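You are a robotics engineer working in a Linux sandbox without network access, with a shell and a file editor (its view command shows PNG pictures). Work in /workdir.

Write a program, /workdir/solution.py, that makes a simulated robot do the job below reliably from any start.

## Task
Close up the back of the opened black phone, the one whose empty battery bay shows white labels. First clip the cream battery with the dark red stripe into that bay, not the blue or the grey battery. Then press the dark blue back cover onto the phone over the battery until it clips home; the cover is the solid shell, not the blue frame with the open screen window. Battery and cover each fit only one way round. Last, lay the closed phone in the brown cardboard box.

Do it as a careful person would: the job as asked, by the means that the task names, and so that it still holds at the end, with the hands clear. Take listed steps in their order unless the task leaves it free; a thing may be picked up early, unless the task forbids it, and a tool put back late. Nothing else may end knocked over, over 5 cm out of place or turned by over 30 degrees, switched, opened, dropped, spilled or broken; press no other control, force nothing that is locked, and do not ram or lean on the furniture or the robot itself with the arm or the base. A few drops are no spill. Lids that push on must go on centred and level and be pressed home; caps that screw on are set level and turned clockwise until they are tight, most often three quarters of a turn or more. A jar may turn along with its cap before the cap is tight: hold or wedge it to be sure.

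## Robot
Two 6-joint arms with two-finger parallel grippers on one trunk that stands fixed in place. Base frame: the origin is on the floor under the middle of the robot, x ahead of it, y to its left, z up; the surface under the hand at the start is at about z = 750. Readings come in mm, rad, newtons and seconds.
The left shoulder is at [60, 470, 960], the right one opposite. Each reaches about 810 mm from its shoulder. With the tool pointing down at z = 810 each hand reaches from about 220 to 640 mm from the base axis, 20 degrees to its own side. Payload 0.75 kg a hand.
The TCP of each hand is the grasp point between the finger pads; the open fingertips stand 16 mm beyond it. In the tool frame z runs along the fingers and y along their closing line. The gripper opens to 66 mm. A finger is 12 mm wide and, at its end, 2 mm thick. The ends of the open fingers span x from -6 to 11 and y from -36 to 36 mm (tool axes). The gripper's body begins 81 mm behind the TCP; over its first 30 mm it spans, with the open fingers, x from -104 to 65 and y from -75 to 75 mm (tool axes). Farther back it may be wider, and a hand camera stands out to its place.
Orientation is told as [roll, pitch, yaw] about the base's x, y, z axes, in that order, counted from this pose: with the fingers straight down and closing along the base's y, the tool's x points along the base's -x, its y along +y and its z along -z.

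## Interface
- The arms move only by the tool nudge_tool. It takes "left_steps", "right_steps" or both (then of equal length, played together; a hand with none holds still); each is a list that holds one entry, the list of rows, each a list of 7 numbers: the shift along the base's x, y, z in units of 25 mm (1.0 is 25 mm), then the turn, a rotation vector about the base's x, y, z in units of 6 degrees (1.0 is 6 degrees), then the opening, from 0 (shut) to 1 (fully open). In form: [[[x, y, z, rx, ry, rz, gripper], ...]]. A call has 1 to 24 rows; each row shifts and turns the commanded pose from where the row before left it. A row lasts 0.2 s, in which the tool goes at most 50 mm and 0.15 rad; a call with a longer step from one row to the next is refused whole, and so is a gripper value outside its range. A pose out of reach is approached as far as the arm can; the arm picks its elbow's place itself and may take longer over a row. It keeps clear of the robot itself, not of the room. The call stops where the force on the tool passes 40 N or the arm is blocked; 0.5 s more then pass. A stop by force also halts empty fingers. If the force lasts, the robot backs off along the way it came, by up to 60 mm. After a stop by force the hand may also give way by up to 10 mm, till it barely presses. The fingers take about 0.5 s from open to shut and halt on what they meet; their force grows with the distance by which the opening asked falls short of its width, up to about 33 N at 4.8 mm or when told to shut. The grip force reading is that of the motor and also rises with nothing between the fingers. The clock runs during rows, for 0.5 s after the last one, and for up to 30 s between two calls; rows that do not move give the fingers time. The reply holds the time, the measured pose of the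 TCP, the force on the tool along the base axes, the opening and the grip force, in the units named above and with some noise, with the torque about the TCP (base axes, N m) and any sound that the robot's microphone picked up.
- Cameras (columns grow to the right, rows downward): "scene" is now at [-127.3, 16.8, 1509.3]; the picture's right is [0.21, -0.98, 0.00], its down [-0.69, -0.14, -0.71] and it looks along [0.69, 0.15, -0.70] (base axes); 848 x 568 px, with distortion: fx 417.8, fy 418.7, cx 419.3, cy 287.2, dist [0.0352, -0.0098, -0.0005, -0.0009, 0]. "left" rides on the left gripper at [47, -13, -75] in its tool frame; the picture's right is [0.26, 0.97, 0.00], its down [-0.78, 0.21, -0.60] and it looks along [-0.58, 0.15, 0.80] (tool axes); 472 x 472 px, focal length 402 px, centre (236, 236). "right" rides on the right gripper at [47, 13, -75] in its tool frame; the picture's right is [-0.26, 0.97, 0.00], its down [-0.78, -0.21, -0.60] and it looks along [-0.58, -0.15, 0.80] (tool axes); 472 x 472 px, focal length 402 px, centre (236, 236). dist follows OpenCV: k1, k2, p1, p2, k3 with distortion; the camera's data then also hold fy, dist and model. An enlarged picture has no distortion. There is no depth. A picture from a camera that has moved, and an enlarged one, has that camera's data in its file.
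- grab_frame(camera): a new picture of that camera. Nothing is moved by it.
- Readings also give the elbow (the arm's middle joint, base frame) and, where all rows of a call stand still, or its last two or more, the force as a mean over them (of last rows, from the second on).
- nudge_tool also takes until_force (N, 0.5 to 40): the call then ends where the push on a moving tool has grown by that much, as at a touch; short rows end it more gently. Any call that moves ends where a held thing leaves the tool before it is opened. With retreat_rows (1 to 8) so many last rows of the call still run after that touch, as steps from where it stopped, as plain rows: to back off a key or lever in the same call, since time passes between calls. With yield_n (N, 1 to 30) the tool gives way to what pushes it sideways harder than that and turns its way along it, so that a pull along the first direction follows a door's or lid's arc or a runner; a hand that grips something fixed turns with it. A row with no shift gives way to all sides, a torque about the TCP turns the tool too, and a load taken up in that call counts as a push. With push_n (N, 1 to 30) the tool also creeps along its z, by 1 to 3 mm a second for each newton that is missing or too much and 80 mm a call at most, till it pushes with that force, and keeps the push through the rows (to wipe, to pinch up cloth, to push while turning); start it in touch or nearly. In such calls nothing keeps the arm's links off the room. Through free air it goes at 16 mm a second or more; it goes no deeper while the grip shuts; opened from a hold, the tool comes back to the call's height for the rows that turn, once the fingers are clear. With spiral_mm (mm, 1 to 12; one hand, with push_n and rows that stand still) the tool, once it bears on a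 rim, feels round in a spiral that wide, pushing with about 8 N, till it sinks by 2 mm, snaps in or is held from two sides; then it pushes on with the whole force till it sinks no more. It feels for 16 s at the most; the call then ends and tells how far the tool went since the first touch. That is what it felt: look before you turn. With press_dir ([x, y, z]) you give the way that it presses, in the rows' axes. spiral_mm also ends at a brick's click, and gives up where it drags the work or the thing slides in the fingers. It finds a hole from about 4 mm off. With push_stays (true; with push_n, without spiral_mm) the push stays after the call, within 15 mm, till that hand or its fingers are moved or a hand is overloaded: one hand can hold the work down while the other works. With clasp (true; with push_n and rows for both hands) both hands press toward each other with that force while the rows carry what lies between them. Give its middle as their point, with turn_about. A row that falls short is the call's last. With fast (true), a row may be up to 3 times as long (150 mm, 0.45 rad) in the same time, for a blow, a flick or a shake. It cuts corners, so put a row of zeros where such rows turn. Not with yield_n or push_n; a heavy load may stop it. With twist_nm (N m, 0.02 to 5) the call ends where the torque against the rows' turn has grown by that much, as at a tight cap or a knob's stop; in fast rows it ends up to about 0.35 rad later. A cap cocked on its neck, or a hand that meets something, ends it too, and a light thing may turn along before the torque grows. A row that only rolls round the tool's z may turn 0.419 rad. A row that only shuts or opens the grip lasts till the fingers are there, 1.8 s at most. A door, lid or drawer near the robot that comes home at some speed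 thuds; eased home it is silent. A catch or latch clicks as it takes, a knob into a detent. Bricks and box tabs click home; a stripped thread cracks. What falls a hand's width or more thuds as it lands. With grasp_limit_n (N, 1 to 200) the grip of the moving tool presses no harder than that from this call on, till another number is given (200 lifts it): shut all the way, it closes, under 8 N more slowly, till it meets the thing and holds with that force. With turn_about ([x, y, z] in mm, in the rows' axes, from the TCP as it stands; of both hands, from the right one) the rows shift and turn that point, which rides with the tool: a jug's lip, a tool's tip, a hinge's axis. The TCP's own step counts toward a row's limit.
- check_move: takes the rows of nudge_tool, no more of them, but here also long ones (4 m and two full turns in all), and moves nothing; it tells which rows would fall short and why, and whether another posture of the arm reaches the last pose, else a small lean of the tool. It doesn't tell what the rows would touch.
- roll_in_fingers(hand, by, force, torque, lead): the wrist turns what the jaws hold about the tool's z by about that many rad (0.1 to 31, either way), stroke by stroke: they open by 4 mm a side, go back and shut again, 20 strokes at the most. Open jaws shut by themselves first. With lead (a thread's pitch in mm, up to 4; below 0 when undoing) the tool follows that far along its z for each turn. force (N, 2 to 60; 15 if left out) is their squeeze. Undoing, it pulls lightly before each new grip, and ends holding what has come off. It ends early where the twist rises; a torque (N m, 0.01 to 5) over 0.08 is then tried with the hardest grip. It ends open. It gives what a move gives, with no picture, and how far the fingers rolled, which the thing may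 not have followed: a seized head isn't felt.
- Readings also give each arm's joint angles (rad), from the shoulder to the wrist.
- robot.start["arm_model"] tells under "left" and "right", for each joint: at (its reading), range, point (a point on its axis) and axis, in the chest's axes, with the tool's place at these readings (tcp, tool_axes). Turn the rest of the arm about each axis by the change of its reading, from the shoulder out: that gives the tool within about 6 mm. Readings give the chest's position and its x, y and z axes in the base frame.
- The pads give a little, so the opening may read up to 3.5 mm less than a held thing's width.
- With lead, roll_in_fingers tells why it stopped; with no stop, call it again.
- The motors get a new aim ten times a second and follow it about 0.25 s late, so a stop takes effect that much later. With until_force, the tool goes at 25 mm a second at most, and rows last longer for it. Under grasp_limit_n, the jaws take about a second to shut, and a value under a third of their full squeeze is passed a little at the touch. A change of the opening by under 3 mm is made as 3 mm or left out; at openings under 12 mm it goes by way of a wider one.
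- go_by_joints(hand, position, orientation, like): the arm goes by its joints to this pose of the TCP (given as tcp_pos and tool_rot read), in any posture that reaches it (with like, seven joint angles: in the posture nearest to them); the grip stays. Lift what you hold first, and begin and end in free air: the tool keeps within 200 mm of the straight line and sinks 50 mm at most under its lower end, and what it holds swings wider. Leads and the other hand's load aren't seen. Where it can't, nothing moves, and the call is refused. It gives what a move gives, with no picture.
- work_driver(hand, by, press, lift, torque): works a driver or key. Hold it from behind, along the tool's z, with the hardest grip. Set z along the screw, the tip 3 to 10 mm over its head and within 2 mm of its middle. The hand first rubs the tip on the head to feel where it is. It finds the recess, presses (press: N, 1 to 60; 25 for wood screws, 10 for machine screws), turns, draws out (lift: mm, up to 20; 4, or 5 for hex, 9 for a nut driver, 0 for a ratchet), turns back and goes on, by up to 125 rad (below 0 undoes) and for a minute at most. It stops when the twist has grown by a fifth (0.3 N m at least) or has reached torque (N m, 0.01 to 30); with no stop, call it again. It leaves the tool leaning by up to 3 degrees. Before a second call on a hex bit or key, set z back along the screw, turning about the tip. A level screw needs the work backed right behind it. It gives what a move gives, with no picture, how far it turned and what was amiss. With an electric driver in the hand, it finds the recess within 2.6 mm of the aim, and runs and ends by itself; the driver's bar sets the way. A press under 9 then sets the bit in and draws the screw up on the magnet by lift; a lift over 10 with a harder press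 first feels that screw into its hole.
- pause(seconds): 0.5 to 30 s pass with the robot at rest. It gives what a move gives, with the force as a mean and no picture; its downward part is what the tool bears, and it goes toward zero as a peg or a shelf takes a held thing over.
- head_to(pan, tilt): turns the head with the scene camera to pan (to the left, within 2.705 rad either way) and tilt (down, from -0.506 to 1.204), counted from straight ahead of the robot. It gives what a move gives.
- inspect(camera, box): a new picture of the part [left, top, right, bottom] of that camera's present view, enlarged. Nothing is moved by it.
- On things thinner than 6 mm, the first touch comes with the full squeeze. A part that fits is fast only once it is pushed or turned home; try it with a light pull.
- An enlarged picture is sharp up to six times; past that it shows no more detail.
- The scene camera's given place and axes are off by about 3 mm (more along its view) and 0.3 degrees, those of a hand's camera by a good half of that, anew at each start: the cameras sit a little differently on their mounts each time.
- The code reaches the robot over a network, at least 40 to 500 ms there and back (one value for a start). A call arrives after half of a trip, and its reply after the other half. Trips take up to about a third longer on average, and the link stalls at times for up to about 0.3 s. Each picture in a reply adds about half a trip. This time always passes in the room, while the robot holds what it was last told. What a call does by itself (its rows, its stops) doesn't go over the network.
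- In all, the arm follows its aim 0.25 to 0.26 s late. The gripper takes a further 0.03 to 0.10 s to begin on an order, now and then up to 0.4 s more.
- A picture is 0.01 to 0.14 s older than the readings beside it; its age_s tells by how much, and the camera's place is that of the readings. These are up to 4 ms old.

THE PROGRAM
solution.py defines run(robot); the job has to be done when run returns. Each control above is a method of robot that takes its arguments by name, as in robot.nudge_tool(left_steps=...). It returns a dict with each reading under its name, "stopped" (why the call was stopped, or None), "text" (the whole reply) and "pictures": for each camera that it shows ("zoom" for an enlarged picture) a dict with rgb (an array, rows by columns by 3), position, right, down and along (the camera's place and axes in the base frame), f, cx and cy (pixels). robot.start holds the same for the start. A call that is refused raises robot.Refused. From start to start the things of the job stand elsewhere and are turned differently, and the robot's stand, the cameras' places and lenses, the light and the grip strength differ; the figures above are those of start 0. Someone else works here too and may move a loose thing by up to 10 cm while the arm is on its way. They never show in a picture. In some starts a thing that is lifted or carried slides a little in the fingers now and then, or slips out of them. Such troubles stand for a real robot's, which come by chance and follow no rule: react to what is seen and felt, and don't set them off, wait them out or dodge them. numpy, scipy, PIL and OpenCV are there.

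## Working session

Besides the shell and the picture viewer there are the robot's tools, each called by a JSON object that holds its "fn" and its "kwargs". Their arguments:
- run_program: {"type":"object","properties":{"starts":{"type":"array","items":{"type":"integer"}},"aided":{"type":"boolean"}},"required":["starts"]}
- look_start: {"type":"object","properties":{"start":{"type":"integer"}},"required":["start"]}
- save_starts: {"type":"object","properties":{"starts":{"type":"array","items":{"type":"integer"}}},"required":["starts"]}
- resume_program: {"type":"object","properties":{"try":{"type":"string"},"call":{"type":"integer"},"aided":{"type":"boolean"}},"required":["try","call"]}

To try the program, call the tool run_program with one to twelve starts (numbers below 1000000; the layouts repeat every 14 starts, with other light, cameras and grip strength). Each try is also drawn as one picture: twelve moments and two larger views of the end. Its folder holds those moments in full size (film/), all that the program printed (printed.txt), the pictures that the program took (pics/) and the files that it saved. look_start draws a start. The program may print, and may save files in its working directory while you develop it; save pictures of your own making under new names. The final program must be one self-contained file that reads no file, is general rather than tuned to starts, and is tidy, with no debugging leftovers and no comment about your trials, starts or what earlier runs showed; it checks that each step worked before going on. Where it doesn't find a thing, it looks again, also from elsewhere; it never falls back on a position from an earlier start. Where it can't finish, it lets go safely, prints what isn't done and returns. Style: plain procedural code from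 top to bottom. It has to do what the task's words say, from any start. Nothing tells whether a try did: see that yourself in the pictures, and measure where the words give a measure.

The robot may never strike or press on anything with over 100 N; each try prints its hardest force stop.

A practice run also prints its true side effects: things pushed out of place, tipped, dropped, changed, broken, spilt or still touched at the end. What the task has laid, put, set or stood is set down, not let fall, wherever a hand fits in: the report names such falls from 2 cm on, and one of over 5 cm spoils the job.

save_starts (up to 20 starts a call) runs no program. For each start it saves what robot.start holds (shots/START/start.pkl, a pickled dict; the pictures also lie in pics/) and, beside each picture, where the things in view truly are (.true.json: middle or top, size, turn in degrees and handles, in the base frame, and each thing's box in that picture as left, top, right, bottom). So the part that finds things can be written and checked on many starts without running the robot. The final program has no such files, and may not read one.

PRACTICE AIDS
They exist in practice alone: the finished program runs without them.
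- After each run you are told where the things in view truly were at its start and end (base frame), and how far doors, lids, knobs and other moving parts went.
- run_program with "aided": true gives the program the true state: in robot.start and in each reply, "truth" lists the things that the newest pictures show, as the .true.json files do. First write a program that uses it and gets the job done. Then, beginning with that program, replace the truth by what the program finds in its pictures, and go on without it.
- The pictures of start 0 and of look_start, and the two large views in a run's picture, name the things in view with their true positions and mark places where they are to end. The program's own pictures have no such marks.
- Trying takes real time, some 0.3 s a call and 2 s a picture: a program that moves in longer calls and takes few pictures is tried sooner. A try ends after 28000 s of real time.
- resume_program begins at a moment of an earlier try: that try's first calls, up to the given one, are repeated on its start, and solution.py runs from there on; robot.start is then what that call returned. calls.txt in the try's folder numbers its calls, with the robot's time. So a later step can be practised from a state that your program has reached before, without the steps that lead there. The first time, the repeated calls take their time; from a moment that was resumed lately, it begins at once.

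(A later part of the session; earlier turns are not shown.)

```bash
cd /workdir && ls && wc -l src/*.py mains/common.py
```

```text
__pycache__
ba2.py
ba3.py
ba4.py
ba5.py
ba6.py
ba_finger.py
ba_finger2.py
ba_phone.py
build.sh
dev.py
fric.py
fric2.py
kin.py
last.sh
lib.py
mains
mont.py
mt.py
pics
runs
shots
shots.py
show.sh
solution.py
src
start0
sum.sh
t_box.py
t_box2.py
t_cov.py
t_edge.py
t_fing.py
t_res.py
t_stiff.py
t_survey.py
t_survey2.py
tmp
tv.py
vis.py
  238 src/a_motion.py
  244 src/b_vision.py
   51 src/c_room.py
  136 src/d_seeing.py
  172 src/e_handling.py
  221 src/f_job.py
   59 src/g_run.py
   38 mains/common.py
 1159 total
```

```bash
cd /workdir && cat src/a_motion.py
```

```text
"""Close up a keypad phone: clip in its battery, press on its back cover, lay it in the box.

Poses are 4x4 matrices in the base frame (mm). The head camera finds things, each hand's camera
measures them against its own fingers, and every step is looked at before the next one begins.
"""
import itertools

import cv2
import numpy as np
from numpy.linalg import inv, norm
from scipy import ndimage
from scipy.spatial.transform import Rotation

HANDS = ("left", "right")
SIDE = {"left": 1, "right": -1}
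BENCH = 750.0
FULL_OPEN = 66.0
JOINTS = [0, 1, 3, 4, 5, 6]
DOWN = np.diag([-1.0, 1.0, -1.0, 1.0])
SLACK = np.array([0.8, 2.0, 3.0, 1.5, 3.0, 2.0]) / 1000   # a joint is not turned back for less than this (rad)
GIVE = np.array([0, 5.4, 3.8, 0, 0, 0]) / 1e6             # rad per N mm of shoulder and elbow

world = {"snaps": 0, "bodies": {}}
arms = {hand: {} for hand in HANDS}


class Trouble(Exception):
    """A step went wrong; the text says how."""


# ---------------------------------------------------------------- geometry

def shift(x=0.0, y=0.0, z=0.0):
    pose = np.eye(4)
    pose[:3, 3] = x, y, z
    return pose


def spin(vector):
    pose = np.eye(4)
    pose[:3, :3] = Rotation.from_rotvec(vector).as_matrix()
    return pose


def turn(x=0.0, y=0.0, z=0.0):
    return spin(np.radians([x, y, z]))


def rotvec(pose):
    return Rotation.from_matrix(pose[:3, :3]).as_rotvec()


def apply(pose, points):
    return np.asarray(points, float) @ pose[:3, :3].T + pose[:3, 3]


def placed(position, pose):
    """The orientation of pose at another position."""
    result = pose.copy()
    result[:3, 3] = position
    return result


def yaw_of(pose):
    return np.degrees(np.arctan2(pose[1, 0], pose[0, 0]))


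def tilt_of(pose):
    return np.degrees(np.arccos(np.clip(pose[2, 2], -1, 1)))


def level(pose):
    return placed(pose[:3, 3], turn(z=yaw_of(pose)))


def gap_between(goal, pose):
    """Shift (mm) and rotation vector (rad) that lead from pose to goal."""
    return np.r_[goal[:3, 3] - pose[:3, 3], rotvec(goal @ inv(pose))]


# ---------------------------------------------------------------- arms

def call(name, **arguments):
    reply = getattr(world["robot"], name)(**arguments)
    if "left_tcp_pos" in reply:
        world["readings"] = reply
    world["snaps"] += "snap" in str(reply.get("heard", ""))
    return reply


def reading(hand, name):
    return np.array(world["readings"][f"{hand}_{name}"])


def read_pose(hand):
    pose = shift(*reading(hand, "tcp_pos"))
    pose[:3, :3] = Rotation.from_euler("xyz", reading(hand, "tool_rot")).as_matrix()
    return pose @ DOWN


def tool_pose(hand):
    """The tool's pose, with the error of the read orientation taken out."""
    pose = read_pose(hand)
    return placed(pose[:3, 3], arms[hand]["skew"] @ pose)


def forward(hand, angles):
    """The read pose of the tool at these joint angles, and its Jacobian."""
    model = world["robot"].start["arm_model"][hand]
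    chain = shift(*world["robot"].start["chest position"])
    axes, points = [], []
    for joint, angle in zip(JOINTS, angles):
        axis, point = np.array(model["axis"][joint]), np.array(model["point"][joint])
        axes.append(chain[:3, :3] @ axis)
        points.append(apply(chain, point))
        chain = chain @ shift(*point) @ spin(axis * (angle - model["at"][joint])) @ shift(*-point)
    tool = shift(*model["tcp"])
    tool[:3, :3] = Rotation.from_matrix(np.transpose(model["tool_axes"])).as_matrix()
    tool = chain @ tool
    return tool, np.vstack([np.cross(axes, tool[:3, 3] - points).T, np.transpose(axes)])


def solve(hand, pose, angles):
    """Joint angles near the given ones for a read pose, or None if it is out of reach."""
    angles = np.array(angles, float)
    for _ in range(40):
        tool, jacobian = forward(hand, angles)
        step = np.linalg.lstsq(jacobian, gap_between(pose, tool), rcond=None)[0]
        angles += step / max(1.0, abs(step).max() / 0.3)
        if abs(step).max() < 1e-5:
            return angles
    return None


def joints_now(hand):
    angles = reading(hand, "joint angles")[JOINTS]
    exact = solve(hand, read_pose(hand), angles)
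    return angles if exact is None else exact


def joints_for(hand, goal):
    """Joint angles that bring the tool to goal with some travel to spare, or None."""
    model = world["robot"].start["arm_model"][hand]
    angles = solve(hand, placed(goal[:3, 3], inv(arms[hand]["skew"]) @ goal), np.array(model["at"])[JOINTS])
    if angles is None:
        return None
    angles = (angles + np.pi) % (2 * np.pi) - np.pi
    low, high = np.array(model["range"])[JOINTS].T
    inside = np.all(angles > low + 0.03) and np.all(angles < high - 0.03)
    return angles if inside and angles[2] > 0.4 and angles[4] > 0.2 else None


def friction(hand, angles):
    """By how much each joint's command must lead the joint to keep it moving (rad)."""
    lever = abs(forward(hand, angles)[1][2, 1])
    return np.array([3.0, 2.8 + 0.0375 * lever, 8.0, 2.0, 3.5, 2.5]) / 1000


def send(hand, rows, **options):
    return call("nudge_tool", **{f"{hand}_steps": [[list(map(float, row)) for row in rows]]}, **options)


def still_rows(hand, count):
    return [[0.0] * 6 + [arms[hand]["opening"] / FULL_OPEN]] * count


def rows_between(hand, commands):
    """Rows that lead the commanded pose through these joint angles."""
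    poses = [forward(hand, angles)[0] for angles in commands]
    rows = []
    for before, after in zip(poses, poses[1:]):
        step = gap_between(after, before)
        pieces = int(np.ceil(max(norm(step[:3]) / 48, norm(step[3:]) / 0.145, 1)))
        rows += [[*step[:3] / 25 / pieces, *np.degrees(step[3:]) / 6 / pieces, arms[hand]["opening"] / FULL_OPEN]] * pieces
    return rows


def play(hand, rows):
    for index in range(0, len(rows), 24):
        stopped = send(hand, rows[index:index + 24])["stopped"]
        if stopped:
            arms[hand]["lead"] = np.zeros(6)
            raise Trouble(f"the {hand} arm was stopped: {stopped}")


def way_to(hand, goal, pace):
    """Joint angles along the straight way to goal, about pace mm apart."""
    first, last = joints_now(hand), joints_for(hand, goal)
    if last is None:
        raise Trouble(f"the {hand} arm cannot reach {np.round(goal[:3, 3])}")
    origin = read_pose(hand)[:3, 3]
    swing = abs(last - first)[[0, 3, 4, 5]].sum()
    count = int(np.ceil(max(norm(goal[:3, 3] - origin) / pace, swing / min(0.13, 0.012 * pace), 2)))
    return [moved_to(hand, first + part * (last - first), origin + part * (goal[:3, 3] - origin))
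            for part in np.arange(1, count + 1) / count]


def moved_to(hand, angles, position):
    """Joint angles that bring the tool to position, turned as it is at the given angles."""
    result = solve(hand, placed(position, forward(hand, angles)[0]), angles)
    return angles if result is None else result


def follow(hand, way):
    """Go through a list of joint angles, leading every joint by its friction."""
    arm, first = arms[hand], joints_now(hand)
    width = friction(hand, way[-1])
    lead, dragged = arm["lead"], first
    commands = [first + lead]
    for angles in way:
        step = angles - dragged
        moving = abs(step) > np.where(step * lead > 0, 0.0006, SLACK)
        lead = np.where(moving, np.sign(step) * width, np.clip(lead, -width, width))
        dragged = np.where(moving, angles, dragged)
        commands.append(angles + lead)
    play(hand, rows_between(hand, commands) + still_rows(hand, 1))
    reached = joints_now(hand)
    arm["lead"] = np.where(abs(reached - first) > 0.012, lead, np.clip(way[-1] + lead - reached, -width, width))


def move(hand, goal, pace=22.0):
    follow(hand, way_to(hand, goal, pace))


def bear_down(hand, newtons):
    """Add about this much downward push. Only shoulder and elbow take part, so that the tip does not wander."""
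    arm, first = arms[hand], joints_now(hand)
    push = -forward(hand, first)[1][2] * newtons * GIVE
    play(hand, rows_between(hand, [first + arm["lead"] + push * part for part in (0, 0.4, 0.8, 1)]) + still_rows(hand, 2))
    arm["lead"] = arm["lead"] + push - (joints_now(hand) - first)
    return reading(hand, "contact_force")[2]


def ease_off(hand):
    """Take the push off, so that the hand stays where it is when the fingers open."""
    first = joints_now(hand)
    play(hand, rows_between(hand, [first + arms[hand]["lead"] * part for part in (1, 0.5, 0)]) + still_rows(hand, 1))
    arms[hand]["lead"] = first - joints_now(hand)
```

```bash
cd /workdir && cat src/b_vision.py
```

```text
# ---------------------------------------------------------------- what things look like

# An edge's tint weighs red, green and blue so that the inner side of the edge comes out higher.
TINTS = np.array([[-1 / 3] * 3, [1 / 3] * 3, [0.5, 0.5, -1], [-0.8, -0.5, 1], [0.7, 0.5, -1.1],
                  [0, -1, 0], [0.8, 0, -0.8]])
DARK, LIGHT, CREAM, BLUE, NOT_BLUE, RED, BROWN = range(7)
BAY = (-5.0, 49.0, -17.5, 17.5)


def rim(x0, x1, y0, y1, radius, z, gap=2.0):
    """Points round a rounded rectangle: a row holds a point, its outward normal and its tangent."""
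    corners = np.array([(x1 - radius, y1 - radius), (x0 + radius, y1 - radius),
                        (x0 + radius, y0 + radius), (x1 - radius, y0 + radius)])
    rows = []
    for index, (first, last) in enumerate(zip(corners, np.roll(corners, -1, axis=0))):
        side = np.pi / 2 * (index + 1)
        count = int(round(norm(last - first) / gap))
        spots = [(first, side - np.pi / 12 * step) for step in (5, 3, 1) if radius]
        spots += [(first + (step + 1) / (count + 1) * (last - first), side) for step in range(count)]
        for spot, angle in spots:
            cos, sin = np.cos(angle), np.sin(angle)
            rows.append([spot[0] + radius * cos, spot[1] + radius * sin, z, cos, sin, 0, -sin, cos, 0])
    return np.array(rows)


def stroke(first, last, normal):
    """Rows like those of rim for a straight edge."""
    way = np.subtract(last, first)
    return np.array([[*(first + part * way), *normal, *way / norm(way)] for part in np.linspace(0.1, 0.9, 12)])


def facing(edge, x=None, but_x=None):
    """The part of a rim whose normal has (x) or has not (but_x) this x component."""
    return edge[abs(edge[:, 3] - x) < 0.5] if x else edge[abs(edge[:, 3] - but_x) > 0.5]


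def model_of(size, *edges):
    """Each edge is (part, when it shows, tint, rim). The origin is the middle of the top face."""
    rows = np.vstack([edge[3] for edge in edges])
    part, shows, tint = (np.concatenate([[edge[field]] * len(edge[3]) for edge in edges]) for field in range(3))
    return {"size": size, "points": rows[:, :3], "normals": rows[:, 3:6], "tangents": rows[:, 6:],
            "part": part, "shows": shows, "tint": tint}


PHONE_BODY = [("body", "back", DARK, rim(-57, 57, -23.5, 23.5, 6.3, 0)),
              ("body", "front", DARK, rim(-57, 57, -23.5, 23.5, 6.3, -10))]
BATTERY_MARKS = [("stripe", "always", RED, rim(-23.22, 25.3, -15.56, -6.37, 0, 0)),
                 ("cap", "always", LIGHT, facing(rim(-24.13, 26.5, -16.9, 16.9, 0, 0), x=-1))]
COVER = [("body", "back", BLUE, rim(-59.5, 59.5, -25.73, 25.73, 8.2, -0.55)),
         ("body", "front", BLUE, rim(-59.5, 59.5, -25.73, 25.73, 8.2, -7)),
         *[("windows", shows, NOT_BLUE, rim(*window, z)) for shows, z in (("front", 0), ("back", -1.45))
           for window in ((-53.1, -27.3, -19.8, 4.1, 5.2), (-53.1, -29.3, 12.3, 21.3, 3.2))]]
BATTERY_HOME = shift(22, 0, -0.2)
COVER_HOME = shift(0, 0, 1.5)
MODELS = {
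    "phone": model_of(
        (114, 47, 10.5), *PHONE_BODY,
        ("bay", "bay wall", DARK, rim(*BAY, 0, 0)),
        ("label", "bay floor", LIGHT, rim(25.9, 46.1, -15.1, 15.1, 0, -5.7)),
        ("plates", "bay floor", LIGHT, rim(5, 22.1, 1.45, 15.05, 0, -5.7, 3)),
        ("plates", "bay floor", LIGHT, rim(5, 22.1, -15.05, -1.45, 0, -5.7, 3))),
    "plain phone": model_of((114, 47, 10.5), *PHONE_BODY),
    "loaded phone": model_of(
        (114, 47, 10.5), *PHONE_BODY,
        *[(part, shows, tint, rows + np.r_[BATTERY_HOME[:3, 3], np.zeros(6)]) for part, shows, tint, rows in BATTERY_MARKS],
        ("battery", "always", CREAM, facing(rim(-4.5, 48.5, -17, 17, 0, -0.4), but_x=-1))),
    "battery": model_of(
        (53, 34, 5), *BATTERY_MARKS,
        ("body", "back", CREAM, facing(rim(-26.5, 26.5, -16.93, 16.93, 0, -0.7), but_x=-1)),
        ("body", "front", CREAM, facing(rim(-26.5, 26.5, -16.93, 16.93, 0, -5), but_x=-1))),
    "cover": model_of((119, 51.5, 7), *COVER),
    "closed phone": model_of((119, 51.5, 12), *COVER),
    "box": model_of(
        (200, 170, 60),
        ("body", "back", BROWN, rim(-100, 100, -85, 85, 0, 0, 5)),
        ("body", "front", BROWN, rim(-100, 100, -85, 85, 0, -60, 5))),
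    "open fingers": model_of((12, 71, 0), *[edge for side in (-1, 1) for edge in (
        ("tips", "always", DARK, stroke((8.1, 33 * side, 16.4), (-1.67, 33 * side, 16.4), (0, -side, 1))),
        ("insides", "always", DARK, stroke((-1.67, 33 * side, 16.4), (-9.02, 35.1 * side, -3.6), (0, -side, 0))),
        ("outsides", "always", DARK, stroke((8.1, 35.5 * side, 16.4), (12, 44.6 * side, -3.6), (0, side, 0))))]),
}


def corners_of(size, margin=0.0):
    length, width, height = size
    return np.array([[x * (length / 2 + margin), y * (width / 2 + margin), z]
                     for x in (-1, 1) for y in (-1, 1) for z in (margin, -height)])


def size_of(name):
    return np.array(MODELS[name]["size"], float)


def finger_corners(side, opening, margin=0.0):
    """Corners of a finger's last 60 mm, in the tool's frame."""
    inner = opening / 2 - margin
    return np.array([[x, side * y, z] for z, xs, ys in (
        (16.4 + margin, (-1.7 - margin, 8.1 + margin), (inner, inner + 2.5 + 2 * margin)),
        (-43.6, (-24 - margin, 20 + margin), (inner, inner + 30 + 2 * margin))) for x in xs for y in ys])


# ---------------------------------------------------------------- pictures

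def camera_pose(picture):
    pose = shift(*picture["position"])
    pose[:3, :3] = Rotation.from_matrix(np.transpose([picture[axis] for axis in ("right", "down", "along")])).as_matrix()
    return pose


def view_of(picture, pose):
    rgb = picture["rgb"].astype(np.float32)
    return {"rgb": rgb, "pose": pose, "f": picture["f"], "centre": np.array([picture["cx"], picture["cy"]]),
            "hidden": np.zeros(rgb.shape[:2], np.uint8)}


def project(view, points):
    local = apply(inv(view["pose"]), points)
    return view["centre"] + view["f"] * local[..., :2] / np.maximum(local[..., 2:], 1.0)


def on_plane(view, points, height):
    """Where the lines of sight through the points meet the level plane at this height (x, y)."""
    sight = view["pose"][:3, 3] - points
    return (points + sight * (height - points[:, 2:]) / sight[:, 2:])[:, :2]


def sample(image, pixels, outside=0):
    """The image's values at an array of pixel places that has two leading axes."""
    places = (pixels - 0.5).astype(np.float32)
    return cv2.remap(image, places[..., 0], places[..., 1], cv2.INTER_LINEAR,
                     borderMode=cv2.BORDER_CONSTANT, borderValue=(outside,) * 3)


def hide(view, corners):
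    """Mark the part of the picture that the body with these corners covers."""
    cv2.fillConvexPoly(view["hidden"], cv2.convexHull(project(view, corners).astype(np.int32)), 255)


def showing(view, model, pose):
    """Which of the model's edge points can be seen, as far as the thing's own shape goes."""
    points, shows = model["points"], model["shows"]
    sight = apply(inv(pose), view["pose"][:3, 3]) - points
    toward = np.sum(sight * model["normals"], axis=1) / norm(sight, axis=1)
    x, y, _ = (points - sight * points[:, 2:] / sight[:, 2:]).T
    through_bay = (x > BAY[0] + 0.7) & (x < BAY[1] - 0.7) & (abs(y) < BAY[3] - 0.7)
    return np.select([shows == "back", shows == "front", shows == "bay wall", shows == "bay floor"],
                     [toward < 0, toward > 0.02, toward < -0.12, through_bay], True)


def find_edges(view, points, tangents, normals, tints, reach):
    """Search reach mm to both sides of each edge point for a step in its tint.

    Gives the normals of the planes of sight through the steps, which points are in view, and which have a step.
    """
    pixels = project(view, points)
    along = project(view, points + 0.5 * tangents) - pixels
    along /= norm(along, axis=1, keepdims=True) + 1e-9
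    across = along[:, ::-1] * [-1, 1]
    across *= np.sign(np.sum(across * (project(view, points + 0.5 * normals) - pixels), axis=1, keepdims=True))
    span = max(2.0, reach * view["f"] / np.median(norm(points - view["pose"][:3, 3], axis=1)))
    steps = np.arange(-span - 4, span + 4.01, 0.5)
    line = pixels[:, None] + steps[:, None] * across[:, None]
    colours = np.mean([sample(view["rgb"], line + side * along[:, None]) for side in range(-2, 3)], axis=0)
    slope = -2 * ndimage.gaussian_filter1d(np.einsum("nsc,nc->ns", colours, TINTS[tints]), 1.6, axis=1, order=1)
    slope, steps = slope[:, 7:-7], steps[7:-7]
    peaks = (slope[:, 1:-1] > slope[:, :-2]) & (slope[:, 1:-1] >= slope[:, 2:])
    merit = np.where(peaks, slope[:, 1:-1], 0) * np.exp(-0.5 * (steps[1:-1] / span) ** 2)
    best = merit.argmax(axis=1) + 1
    before, peak, after = (slope[np.arange(len(points)), best + step] for step in (-1, 0, 1))
    offset = steps[best] + np.clip(0.25 * (before - after) / np.minimum(before - 2 * peak + after, -1e-6), -0.5, 0.5)
    rays = np.c_[(pixels + offset[:, None] * across - view["centre"]) / view["f"], np.ones(len(points))]
    planes = np.cross(rays, np.c_[along, np.zeros(len(points))]) @ view["pose"][:3, :3].T
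    in_view = sample(view["hidden"], line[:, [0, len(line[0]) // 2, -1]], outside=255).max(axis=1) == 0
    return planes / (norm(planes, axis=1, keepdims=True) + 1e-9), in_view, in_view & (merit.max(axis=1) > 0) & (peak > 2.5)


def fit(view, name, guess, loose, reaches, start=None):
    """The pose that lays the model's edges on the picture's, and for each part in view the share that matches.

    loose tells how far off the guess may be: mm along and degrees about the thing's own axes.
    """
    model, pose, eye = MODELS[name], guess if start is None else start, view["pose"][:3, 3]
    axes = np.kron(np.eye(2), guess[:3, :3])
    stiffness = axes / np.r_[loose[:3], np.radians(loose[3:])] ** 2 @ axes.T
    grain = norm(guess[:3, 3] - eye) / view["f"]
    for reach in reaches:
        planes, in_view, found = find_edges(view, apply(pose, model["points"]), model["tangents"] @ pose[:3, :3].T,
                                            model["normals"] @ pose[:3, :3].T, model["tint"], reach)
        in_view &= showing(view, model, pose)
        found &= in_view
        scale = max(reach / 3, 0.5 * grain)
        for _ in range(5):
            points = apply(pose, model["points"])
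            misses = np.sum(planes * (points - eye), axis=1)
            weights = found / (scale ** 2 + misses ** 2) / 4
            jacobian = np.c_[planes, np.cross(points - pose[:3, 3], planes)]
            step = np.linalg.solve(jacobian.T * weights @ jacobian + stiffness,
                                   stiffness @ gap_between(guess, pose) - jacobian.T @ (weights * misses))
            pose = placed(pose[:3, 3] + step[:3], spin(step[3:]) @ pose)
    matched = found & (abs(misses) < max(0.35, grain, reaches[-1] / 2))
    shares = {}
    for part in set(model["part"]):
        visible = in_view[model["part"] == part].sum()
        if part == "body" or visible >= 12:
            shares[part] = matched[model["part"] == part].sum() / max(20 if part == "body" else 1, visible)
    return pose, shares


def search(view, name, middle, half, yaws, grain, count=3, attitude=np.eye(4)):
    """Likely poses of a thing within half (x, y) of middle, turned from attitude by one of the yaws, the best first."""
    model = MODELS[name]
    border = int(np.ceil((norm(model["size"][:2]) / 2 + model["size"][2] * 1.2) / grain))
    inner = np.ceil(np.divide(half, grain)).astype(int)
    xs, ys = (middle[axis] + grain * np.arange(-inner[axis] - border, inner[axis] + border + 1) for axis in (0, 1))
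    pixels = project(view, np.stack(np.broadcast_arrays(xs[:, None], ys, middle[2]), axis=-1))
    blur = 0.5 * grain * view["f"] / norm(middle - view["pose"][:3, 3])
    plane = cv2.GaussianBlur(sample(cv2.GaussianBlur(view["rgb"], (0, 0), blur), pixels), (0, 0), 0.7)
    clear = cv2.erode((sample(view["hidden"], pixels, outside=255) == 0).astype(np.uint8), np.ones((5, 5)))
    responses = {}
    for tint in set(model["tint"]):
        dx, dy = np.gradient(plane @ TINTS[tint].astype(np.float32))
        for way in range(24):
            drop = -dx * np.cos(way * np.pi / 12) - dy * np.sin(way * np.pi / 12)
            response = np.clip(drop / (np.hypot(dx, dy) + 4), 0, 1) ** 3
            responses[tint, way] = cv2.dilate(np.where(clear, response, 0.15).astype(np.float32), np.ones((2, 2)))
    scores = np.zeros((len(yaws), *(2 * inner + 1)), np.float32)
    for score, yaw in zip(scores, yaws):
        pose = shift(*middle) @ turn(z=yaw) @ attitude
        seen = showing(view, model, pose)
        points, ahead, beside = (on_plane(view, apply(pose, (model["points"] + step)[seen]), middle[2])
                                 for step in (0, model["tangents"], model["normals"]))
        across = (ahead - points)[:, ::-1] * [-1, 1]
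        across *= np.sign(np.sum(across * (beside - points), axis=1, keepdims=True))
        cells = np.rint((points - middle[:2]) / grain + 0.5)
        ways = np.rint(np.arctan2(across[:, 1], across[:, 0]) * 12 / np.pi).astype(int) % 24
        for (row, column), tint, way in zip(np.clip(cells.astype(int) + border, 0, 2 * border), model["tint"][seen], ways):
            score += responses[tint, way][row:row + score.shape[0], column:column + score.shape[1]]
        score /= seen.sum()
    peaks = np.argwhere(scores == ndimage.maximum_filter(scores, (5, 9, 9), mode="nearest"))
    peaks = peaks[np.argsort(-scores[tuple(peaks.T)])[:count]]
    return [shift(xs[row + border], ys[column + border], middle[2]) @ turn(z=yaws[index]) @ attitude
            for index, row, column in peaks]
```

```bash
cd /workdir && cat src/c_room.py src/d_seeing.py
```

```text
# ---------------------------------------------------------------- what stands where

def remember(name, pose):
    """Keep a thing's place as a block (pose of its top, size); the box is kept as its four walls."""
    if name == "box":
        for side in (-1, 1):
            world["bodies"][f"box end {side}"] = (pose @ shift(x=97.5 * side), np.array([5.0, 170, 60]))
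            world["bodies"][f"box side {side}"] = (pose @ shift(y=82.5 * side), np.array([200.0, 5, 60]))
    else:
        world["bodies"][name.split()[-1]] = (pose, size_of(name))


def remember_stand(name, pose):
    """A part that lies level well above the bench has something under it."""
    length, width, height = size_of(name)
    if pose[2, 3] - height > BENCH + 20 and tilt_of(pose) < 4:
        world["bodies"][f"{name} stand"] = (level(pose) @ shift(z=-height), np.array([60, width + 4, 45]))


def forget(name):
    world["bodies"].pop(name.split()[-1], None)


def bodies_but(*names):
    return [body for name, body in world["bodies"].items() if name not in names]


def clearance(points, bodies):
    """The least distance of the points (the last but one axis) from these blocks."""
    least = np.full(np.shape(points)[:-2], 1000.0)
    for pose, size in bodies:
        local = apply(inv(pose), points) + [0, 0, size[2] / 2]
        least = np.minimum(least, norm(np.maximum(abs(local) - size / 2, 0), axis=-1).min(axis=-1))
    return least


def outline(name):
    """Points round the lower edge of a thing."""
    length, width, height = size_of(name)
    return rim(-length / 2, length / 2, -width / 2, width / 2, 3, -height, 9)[:, :3]


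def gripper_points(opening):
    """Points on the fingers and under the rail, the block and the camera of a gripper, in the tool's frame."""
    points = [[x, side * (opening / 2 + thickness), 16.4 - up] for up in range(0, 80, 10) for side in (-1, 1)
              for x in (-1.7 - 0.37 * up, 3.2, 8.1 + 0.3 * up) for thickness in (0, 2.5 + 0.455 * up)]
    for x0, x1, y, z in ((-30, 30, 75, -81), (-104, -42, 27, -92), (42, 65, 26, -66)):
        points += itertools.product(np.linspace(x0, x1, 6), np.linspace(-y, y, y // 5), [z])
    return np.array(points)


# ---------------------------------------------------------------- finding things

FAR_OFF = [30, 30, 30, 6, 6, 10]
NEAR_BY = [10, 10, 8, 4, 4, 8]
ON_BENCH = [8, 8, 0.7, 0.4, 0.4, 6]
KNOWN = [1.5, 1.5, 1.5, 0.5, 0.5, 0.7]
IN_FINGERS = [6, 0.4, 4, 0.8, 8, 0.5]
NEAR_AREA = (np.array([350.0, 20.0]), np.array([140.0, 250.0]))
FAR_AREA = (np.array([580.0, 0.0]), np.array([170.0, 250.0]))
SIDE_AREAS = [(np.array([400.0, 380.0 * side]), np.array([200.0, 150.0])) for side in (1, -1)]
TIPPED = [turn(x=angle) for angle in (15, -15, 30, -30)] + [turn(y=angle) for angle in (12, -12, 25, -25)]


def merit_of(shares):
    return np.mean(list(shares.values()))


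def area_view(area):
    """An enlarged picture from the head camera that takes in an area (middle, half size) of the bench."""
    middle, half = area
    corners = [[*(middle + (half + 30) * [x, y]), z] for x in (-1, 1) for y in (-1, 1) for z in (BENCH, BENCH + 50)]
    pixels = project(world["head"], corners)
    limit = np.array(world["head"]["rgb"].shape[1::-1])
    box = np.r_[np.clip(pixels.min(axis=0), 0, limit - 20), np.clip(pixels.max(axis=0), 20, limit)]
    picture = call("inspect", camera="scene", box=[int(edge) for edge in box])["pictures"]["zoom"]
    return view_of(picture, camera_pose(picture))


def hide_arm(view, hand):
    """Mark the part of a head camera's picture that the arm and its load cover."""
    tool, elbow = tool_pose(hand), reading(hand, "elbow")
    cube = 45 * np.array(list(itertools.product((-1, 1), repeat=3)))
    wrist = apply(tool, [0, 0, -200])
    hide(view, np.vstack([apply(tool, gripper_points(FULL_OPEN)), wrist + cube]))
    hide(view, np.vstack([wrist + cube, elbow + cube]))
    if arms[hand]["load"]:
        hide(view, apply(tool @ arms[hand]["held"], corners_of(size_of(arms[hand]["load"]), 6)))


def hand_view(hand):
    """A picture from the hand's camera, placed by the corrected pose of the tool, with the fingers masked."""
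    arm = arms[hand]
    picture = call("grab_frame", camera=hand)["pictures"][hand]
    tool = camera_pose(picture) @ inv(arm["given mount"])
    tool = placed(tool[:3, 3], arm["skew"] @ tool)
    view = view_of(picture, tool @ arm["mount"])
    view["tool"] = tool
    for side in (-1, 1):
        hide(view, apply(tool, finger_corners(side, reading(hand, "opening"), 0.8)))
    return view


def calibrate(hand):
    """Find where the camera really sits on the hand from how it sees the open fingers."""
    arm = arms[hand]
    view = view_of(call("grab_frame", camera=hand)["pictures"][hand], arm["given mount"])
    fits = [fit(view, "open fingers", shift(z=depth), [3, 3, 3, 0.05, 0.05, 0.05], (5, 4, 3, 2, 1.2, 0.8, 0.5))
            for depth in (0, -3, 3)]
    fingers, shares = max(fits, key=lambda entry: merit_of(entry[1]))
    arm["mount"] = inv(fingers) @ arm["given mount"]
    log("calibrated", hand, merit_of(shares))
    return merit_of(shares) > 0.85


def colour_at(view, pose, xs, ys):
    spots = apply(pose, [[[x, y, 0] for x in np.linspace(*xs, 9)] for y in np.linspace(*ys, 9)])
    return np.median(sample(view["rgb"], project(view, spots)).reshape(-1, 3), axis=0) + 1


def has_colours(view, name, pose):
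    """Tell the cream battery with its red stripe, the blue cover and the black phone from things of like shape."""
    if name == "battery":
        cream, stripe = colour_at(view, pose, (-18, 24), (-4, 15)), colour_at(view, pose, (-20, 24), (-14, -8))
        return stripe[0] / stripe[1] > 1.12 * cream[0] / cream[1] and cream[1] > 1.15 * stripe[1]
    if name in ("cover", "closed phone"):
        shell = colour_at(view, pose, (-20, 50), (-20, 20))
        return shell[2] > 1.25 * shell[0]
    return True


def spot(view, name, area):
    """The pose of a thing that lies in the area, level or tipped, or None."""
    big = name == "box"
    middle = np.array([*area[0], BENCH + (60 if big else 22)])
    best, best_merit = None, 0.68
    for attitude in [np.eye(4)] + ([] if big else TIPPED):
        for guess in search(view, name, middle, area[1], np.arange(0, 360, 4), 4 if big else 2, 4, attitude):
            pose, shares = fit(view, name, guess, [10, 10, 4, 3, 3, 10] if big else FAR_OFF,
                               (10, 6, 4, 3, 2) if big else (4, 3, 2, 1.2, 0.8, 0.8))
            if merit_of(shares) > best_merit and BENCH - 15 < pose[2, 3] < BENCH + 80 and has_colours(view, name, pose):
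                best, best_merit = pose, merit_of(shares)
                note(view, name, pose, shares)
        if best_merit > 0.8:
            break
    return best


def locate(view, name, guess, loose, span):
    """The best fit of a thing in a hand's picture, from the guess, a search span mm round it, and shaken starts."""
    guesses = [guess]
    for rise in (0, -9, 9) if span else ():
        guesses += search(view, name, guess[:3, 3] + [0, 0, rise], (span, span), np.arange(-15, 16, 3), 1.5, 2,
                          placed([0, 0, 0], guess))
    fits = [(*fit(view, name, start, loose, (5, 4, 3, 2, 1.2, 0.8, 0.5)), start) for start in guesses]
    pose, shares, guess = max(fits, key=lambda entry: merit_of(entry[1]))
    sight = (pose[:3, 3] - view["pose"][:3, 3]) / norm(pose[:3, 3] - view["pose"][:3, 3])
    for shake in np.random.default_rng(0).normal(size=(24, 7)):
        if merit_of(shares) > 0.97:
            break
        jolt = shake[:6] * np.minimum(loose, 3) / 2
        start = shift(*sight * shake[6] * min(loose[2], 3)) @ pose @ shift(*jolt[:3]) @ turn(*jolt[3:])
        other = fit(view, name, guess, loose, (2.5, 1.8, 1.2, 0.8, 0.5), start)
        if merit_of(other[1]) > merit_of(shares) + 0.02:
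            pose, shares = other
    return pose, shares


def look(hand, name, guess, loose=NEAR_BY, span=0, held=None, least=0.6):
    """Where the hand's camera sees a thing, and the view; held is the name and grip of what blocks the view."""
    view = hand_view(hand)
    if held:
        hide(view, apply(view["tool"] @ held[1], corners_of(size_of(held[0]), 1.0)))
    pose, shares = locate(view, name, guess, loose, span)
    note(view, name, pose, shares, (guess, loose, span))
    if merit_of(shares) < least:
        raise Trouble(f"the {name} is not where the {hand} hand expects it")
    return pose, view


def learn_skew(hand, view, seen, lying):
    """Correct the tool's orientation so that a thing seen in the view lies as it is known to; gives its new pose."""
    change = shift(*view["tool"][:3, 3]) @ placed([0, 0, 0], lying @ inv(seen)) @ shift(*-view["tool"][:3, 3])
    arms[hand]["skew"] = placed([0, 0, 0], change) @ arms[hand]["skew"]
    return change @ seen
```

```bash
cd /workdir && cat src/e_handling.py src/g_run.py
```

```text
# ---------------------------------------------------------------- handling

def grip_at(x, depth, turned=False, lean=0.0):
    """The tool's pose in a thing's frame, with the fingertips astride it at x and depth mm under its top."""
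    return shift(x, 0, -depth) @ turn(z=180 * turned) @ turn(y=lean) @ shift(3.2, 0, 16.4) @ DOWN


def outward(hand, pose):
    way = pose[:2, 3] - [60, 470 * SIDE[hand]]
    return way / norm(way)


def before(hand, goal, height):
    """A pose on the slanting way down to goal, along which no joint has to turn back."""
    x, y = outward(hand, goal)
    return shift(*height * np.array([-0.35 * x - 0.2 * y * SIDE[hand], -0.35 * y + 0.2 * x * SIDE[hand]])) @ goal @ shift(z=-height)


def set_opening(hand, opening):
    arms[hand]["opening"] = min(opening, FULL_OPEN)
    play(hand, still_rows(hand, 2))


def rise(hand, height, pace=10.0):
    move(hand, shift(z=height) @ tool_pose(hand), pace)


def park(hand):
    """Take the empty hand up and out of the head camera's view."""
    rest = shift(250, SIDE[hand] * 330, 960) @ DOWN
    if norm(tool_pose(hand)[:3, 3] - rest[:3, 3]) > 40:
        if tool_pose(hand)[2, 3] < BENCH + 90:
            rise(hand, BENCH + 110 - tool_pose(hand)[2, 3], 20)
        move(hand, rest, 35)


def lookouts(name):
    """Views in which to seek a thing, each with its area: with the head first, then with each hand from above."""
    for area in [FAR_AREA, NEAR_AREA] if name == "box" else [NEAR_AREA, FAR_AREA]:
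        yield area_view(area), area
    for area in SIDE_AREAS:
        yield area_view(area), area
    for hand in HANDS:
        set_opening(hand, FULL_OPEN)
        for x in (180, 320):
            move(hand, shift(x, SIDE[hand] * 90, 960) @ DOWN, 35)
            yield hand_view(hand), (np.array([x + 80.0, SIDE[hand] * 90]), np.array([130.0, 130.0]))
        park(hand)


def find(name):
    """Seek a thing with both hands out of the way."""
    for hand in HANDS:
        park(hand)
    for view, area in lookouts(name):
        pose = spot(view, name, area)
        if pose is not None:
            remember(name, pose)
            return pose
    raise Trouble(f"the {name} is nowhere to be seen")


def choose_grip(name, pose, goal, depth, hands, turns):
    """The hand and grip that bring a thing from pose to goal with the fingers clear; the first listed are preferred."""
    length, width, _ = size_of(name)
    others = bodies_but(name.split()[-1], f"{name} stand")
    options = []
    for hand, turned, x in itertools.product(hands, turns, length * np.array([0, -0.12, 0.12, -0.25, 0.25])):
        grip = grip_at(x, depth, turned)
        stops = [joints_for(hand, stop) for stop in (pose @ grip, before(hand, pose @ grip, 45), shift(z=5) @ goal @ grip)]
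        if all(stop is not None for stop in stops):
            room = clearance(apply(pose @ grip, gripper_points(min(width + 15, FULL_OPEN))), others)
            cost = 4 * hands.index(hand) + 2 * abs(stops[2][5] - stops[0][5]) + 0.15 * abs(x) + 2 * max(0, 10 - room)
            options.append((cost, hand, grip))
    if not options:
        raise Trouble(f"no hand reaches the {name}")
    return min(options, key=lambda option: option[0])[1:]


def sight(hand, name, pose, tool):
    """Bring the open hand to the pose tool and find there a thing that lies about at pose."""
    set_opening(hand, size_of(name)[1] + 15)
    if tool_pose(hand)[2, 3] < BENCH + 70:
        rise(hand, BENCH + 85 - tool_pose(hand)[2, 3], 20)
    move(hand, tool, 30)
    seen, view = look(hand, name, pose, span=25)
    if name not in PARTS and tilt_of(pose) < 3 and tilt_of(seen) < 8:
        return learn_skew(hand, view, seen, level(pose))
    return seen


def pick_up(hand, name, pose, grip, tolerance):
    """Take a thing that lies about at pose; tolerance is how far (x, y, z) the fingers may be off the grip."""
    pose = sight(hand, name, pose, before(hand, pose @ grip, 45) @ shift(x=max(0, size_of(name)[0] / 2 - 35)))
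    for _ in range(6):
        for height in (22, 9, 0):
            move(hand, before(hand, pose @ grip, height), 5)
            pose, view = look(hand, name, pose)
        miss = (inv(pose) @ view["tool"] @ inv(grip))[:3, 3]
        log("miss", miss)
        if np.all(abs(miss) < tolerance):
            break
        move(hand, before(hand, pose @ grip, 35), 10)
    else:
        raise Trouble(f"the fingers do not come to the right place at the {name}")
    arms[hand].update(load=name, held=inv(shift(miss[0], 0, miss[2]) @ grip), source=pose)
    forget(name)
    set_opening(hand, 0)
    if abs(reading(hand, "opening") + 1 - size_of(name)[1]) > 3.5:
        raise Trouble(f"the fingers missed the {name}")
    rise(hand, 16, 6)
    return in_hand(hand)


def in_hand(hand):
    """Measure anew how the load sits in the fingers: its pose in the tool's frame."""
    arm = arms[hand]
    if reading(hand, "opening") < size_of(arm["load"])[1] - 5:
        raise Trouble(f"the {arm['load']} has slipped out of the fingers")
    pose, view = look(hand, arm["load"], tool_pose(hand) @ arm["held"], IN_FINGERS)
    arm["held"] = inv(view["tool"]) @ pose
    return arm["held"]


def carry(hand, goal):
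    """Bring the tool with its load to goal, no higher than it takes to clear what stands in the way."""
    arm = arms[hand]
    way = [joints_now(hand)] + way_to(hand, goal, 16)
    points = np.vstack([apply(arm["held"], outline(arm["load"])), gripper_points(reading(hand, "opening"))])
    heights = np.arange(0, 130, 4)
    needs = []
    for angles in way:
        pose = forward(hand, angles)[0]
        lifted = apply(placed(pose[:3, 3], arm["skew"] @ pose), points) + heights[:, None, None] * [0, 0, 1]
        blocked = (clearance(lifted, bodies_but()) < 11) | (lifted[..., 2].min(axis=1) < BENCH + 11)
        needs.append(heights[blocked].max(initial=-4) + 4)
    steps = np.arange(len(way))
    lifts = (needs - 12 * np.maximum(abs(steps[:, None] - steps) - 1, 0)).max(axis=1)
    log("lifts", lifts)
    stops = [(way[0], lift) for lift in range(12, lifts[0], 12)] + list(zip(way, lifts))
    stops += [(way[-1], lift) for lift in range(0, lifts[-1], 12)[::-1]]
    follow(hand, [moved_to(hand, angles, forward(hand, angles)[0][:3, 3] + [0, 0, lift]) for angles, lift in stops])
    return in_hand(hand)


def press(hand, most):
    """Bear down until something snaps or the hand stands with a push of most newtons, then ease off."""
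    snaps = world["snaps"]
    for _ in range(25):
        height = tool_pose(hand)[2, 3]
        push = bear_down(hand, 3.0)
        log("press", reading(hand, "contact_force"), tool_pose(hand)[:3, 3])
        standing = height - tool_pose(hand)[2, 3] < 1.0
        if (push >= most and standing) or norm(reading(hand, "contact_force")) > 33 or world["snaps"] > snaps:
            break
    ease_off(hand)


def let_go(hand, wider=12.0):
    set_opening(hand, reading(hand, "opening") + wider)
    arms[hand]["load"] = None
    rise(hand, 24, 8)


def set_down(hand, place):
    """Lay the load down at place."""
    held = carry(hand, before(hand, place @ inv(arms[hand]["held"]), 18))
    move(hand, before(hand, place @ inv(held), 3), 5)
    press(hand, 8)
    let_go(hand)


# ---------------------------------------------------------------- the run

def look_round():
    """Turn the head to the bench, check both hand cameras, and note what stands where."""
    for hand in HANDS:
        park(hand)
    call("head_to", pan=0.0, tilt=1.0)
    picture = call("grab_frame", camera="scene")["pictures"]["scene"]
    world["head"] = view_of(picture, camera_pose(picture))
    for hand in HANDS:
        calibrate(hand)
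    for name in PARTS:
        remember_stand(name, find(name))
    find("box")


def clear_hands():
    """Lay down whatever is still held, and take both hands away."""
    for hand in HANDS:
        name = arms[hand]["load"]
        if name and reading(hand, "opening") > size_of(name)[1] - 5:
            set_down(hand, free_place(name))
        arms[hand]["load"] = None
        park(hand)


STEPS = [("find the things", look_round),
         ("clip the battery into the phone", lambda: fit_part("battery")),
         ("press the back cover home", lambda: fit_part("cover")),
         ("lay the phone in the box", box_phone)]


def begin(robot):
    world.update(robot=robot, readings=robot.start)
    for hand in HANDS:
        mount = inv(read_pose(hand)) @ camera_pose(robot.start["pictures"][hand])
        arms[hand].update({"skew": np.eye(4), "lead": np.zeros(6), "opening": FULL_OPEN, "load": None,
                           "given mount": mount, "mount": mount})


def work(robot, first=0):
    for index, (text, step) in list(enumerate(STEPS))[first:]:
        log("STEP", text)
        for attempt in range(4):
            try:
                if attempt:
                    keep("trouble", step=index)
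                    clear_hands()
                step()
                break
            except (Trouble, robot.Refused) as trouble:
                print(f"Trouble while trying to {text}: {trouble}")
        else:
            print("Not done:", ", ".join(text for text, _ in STEPS[index:]))
            return
        keep(f"step{index}")
    print("Done.")
```

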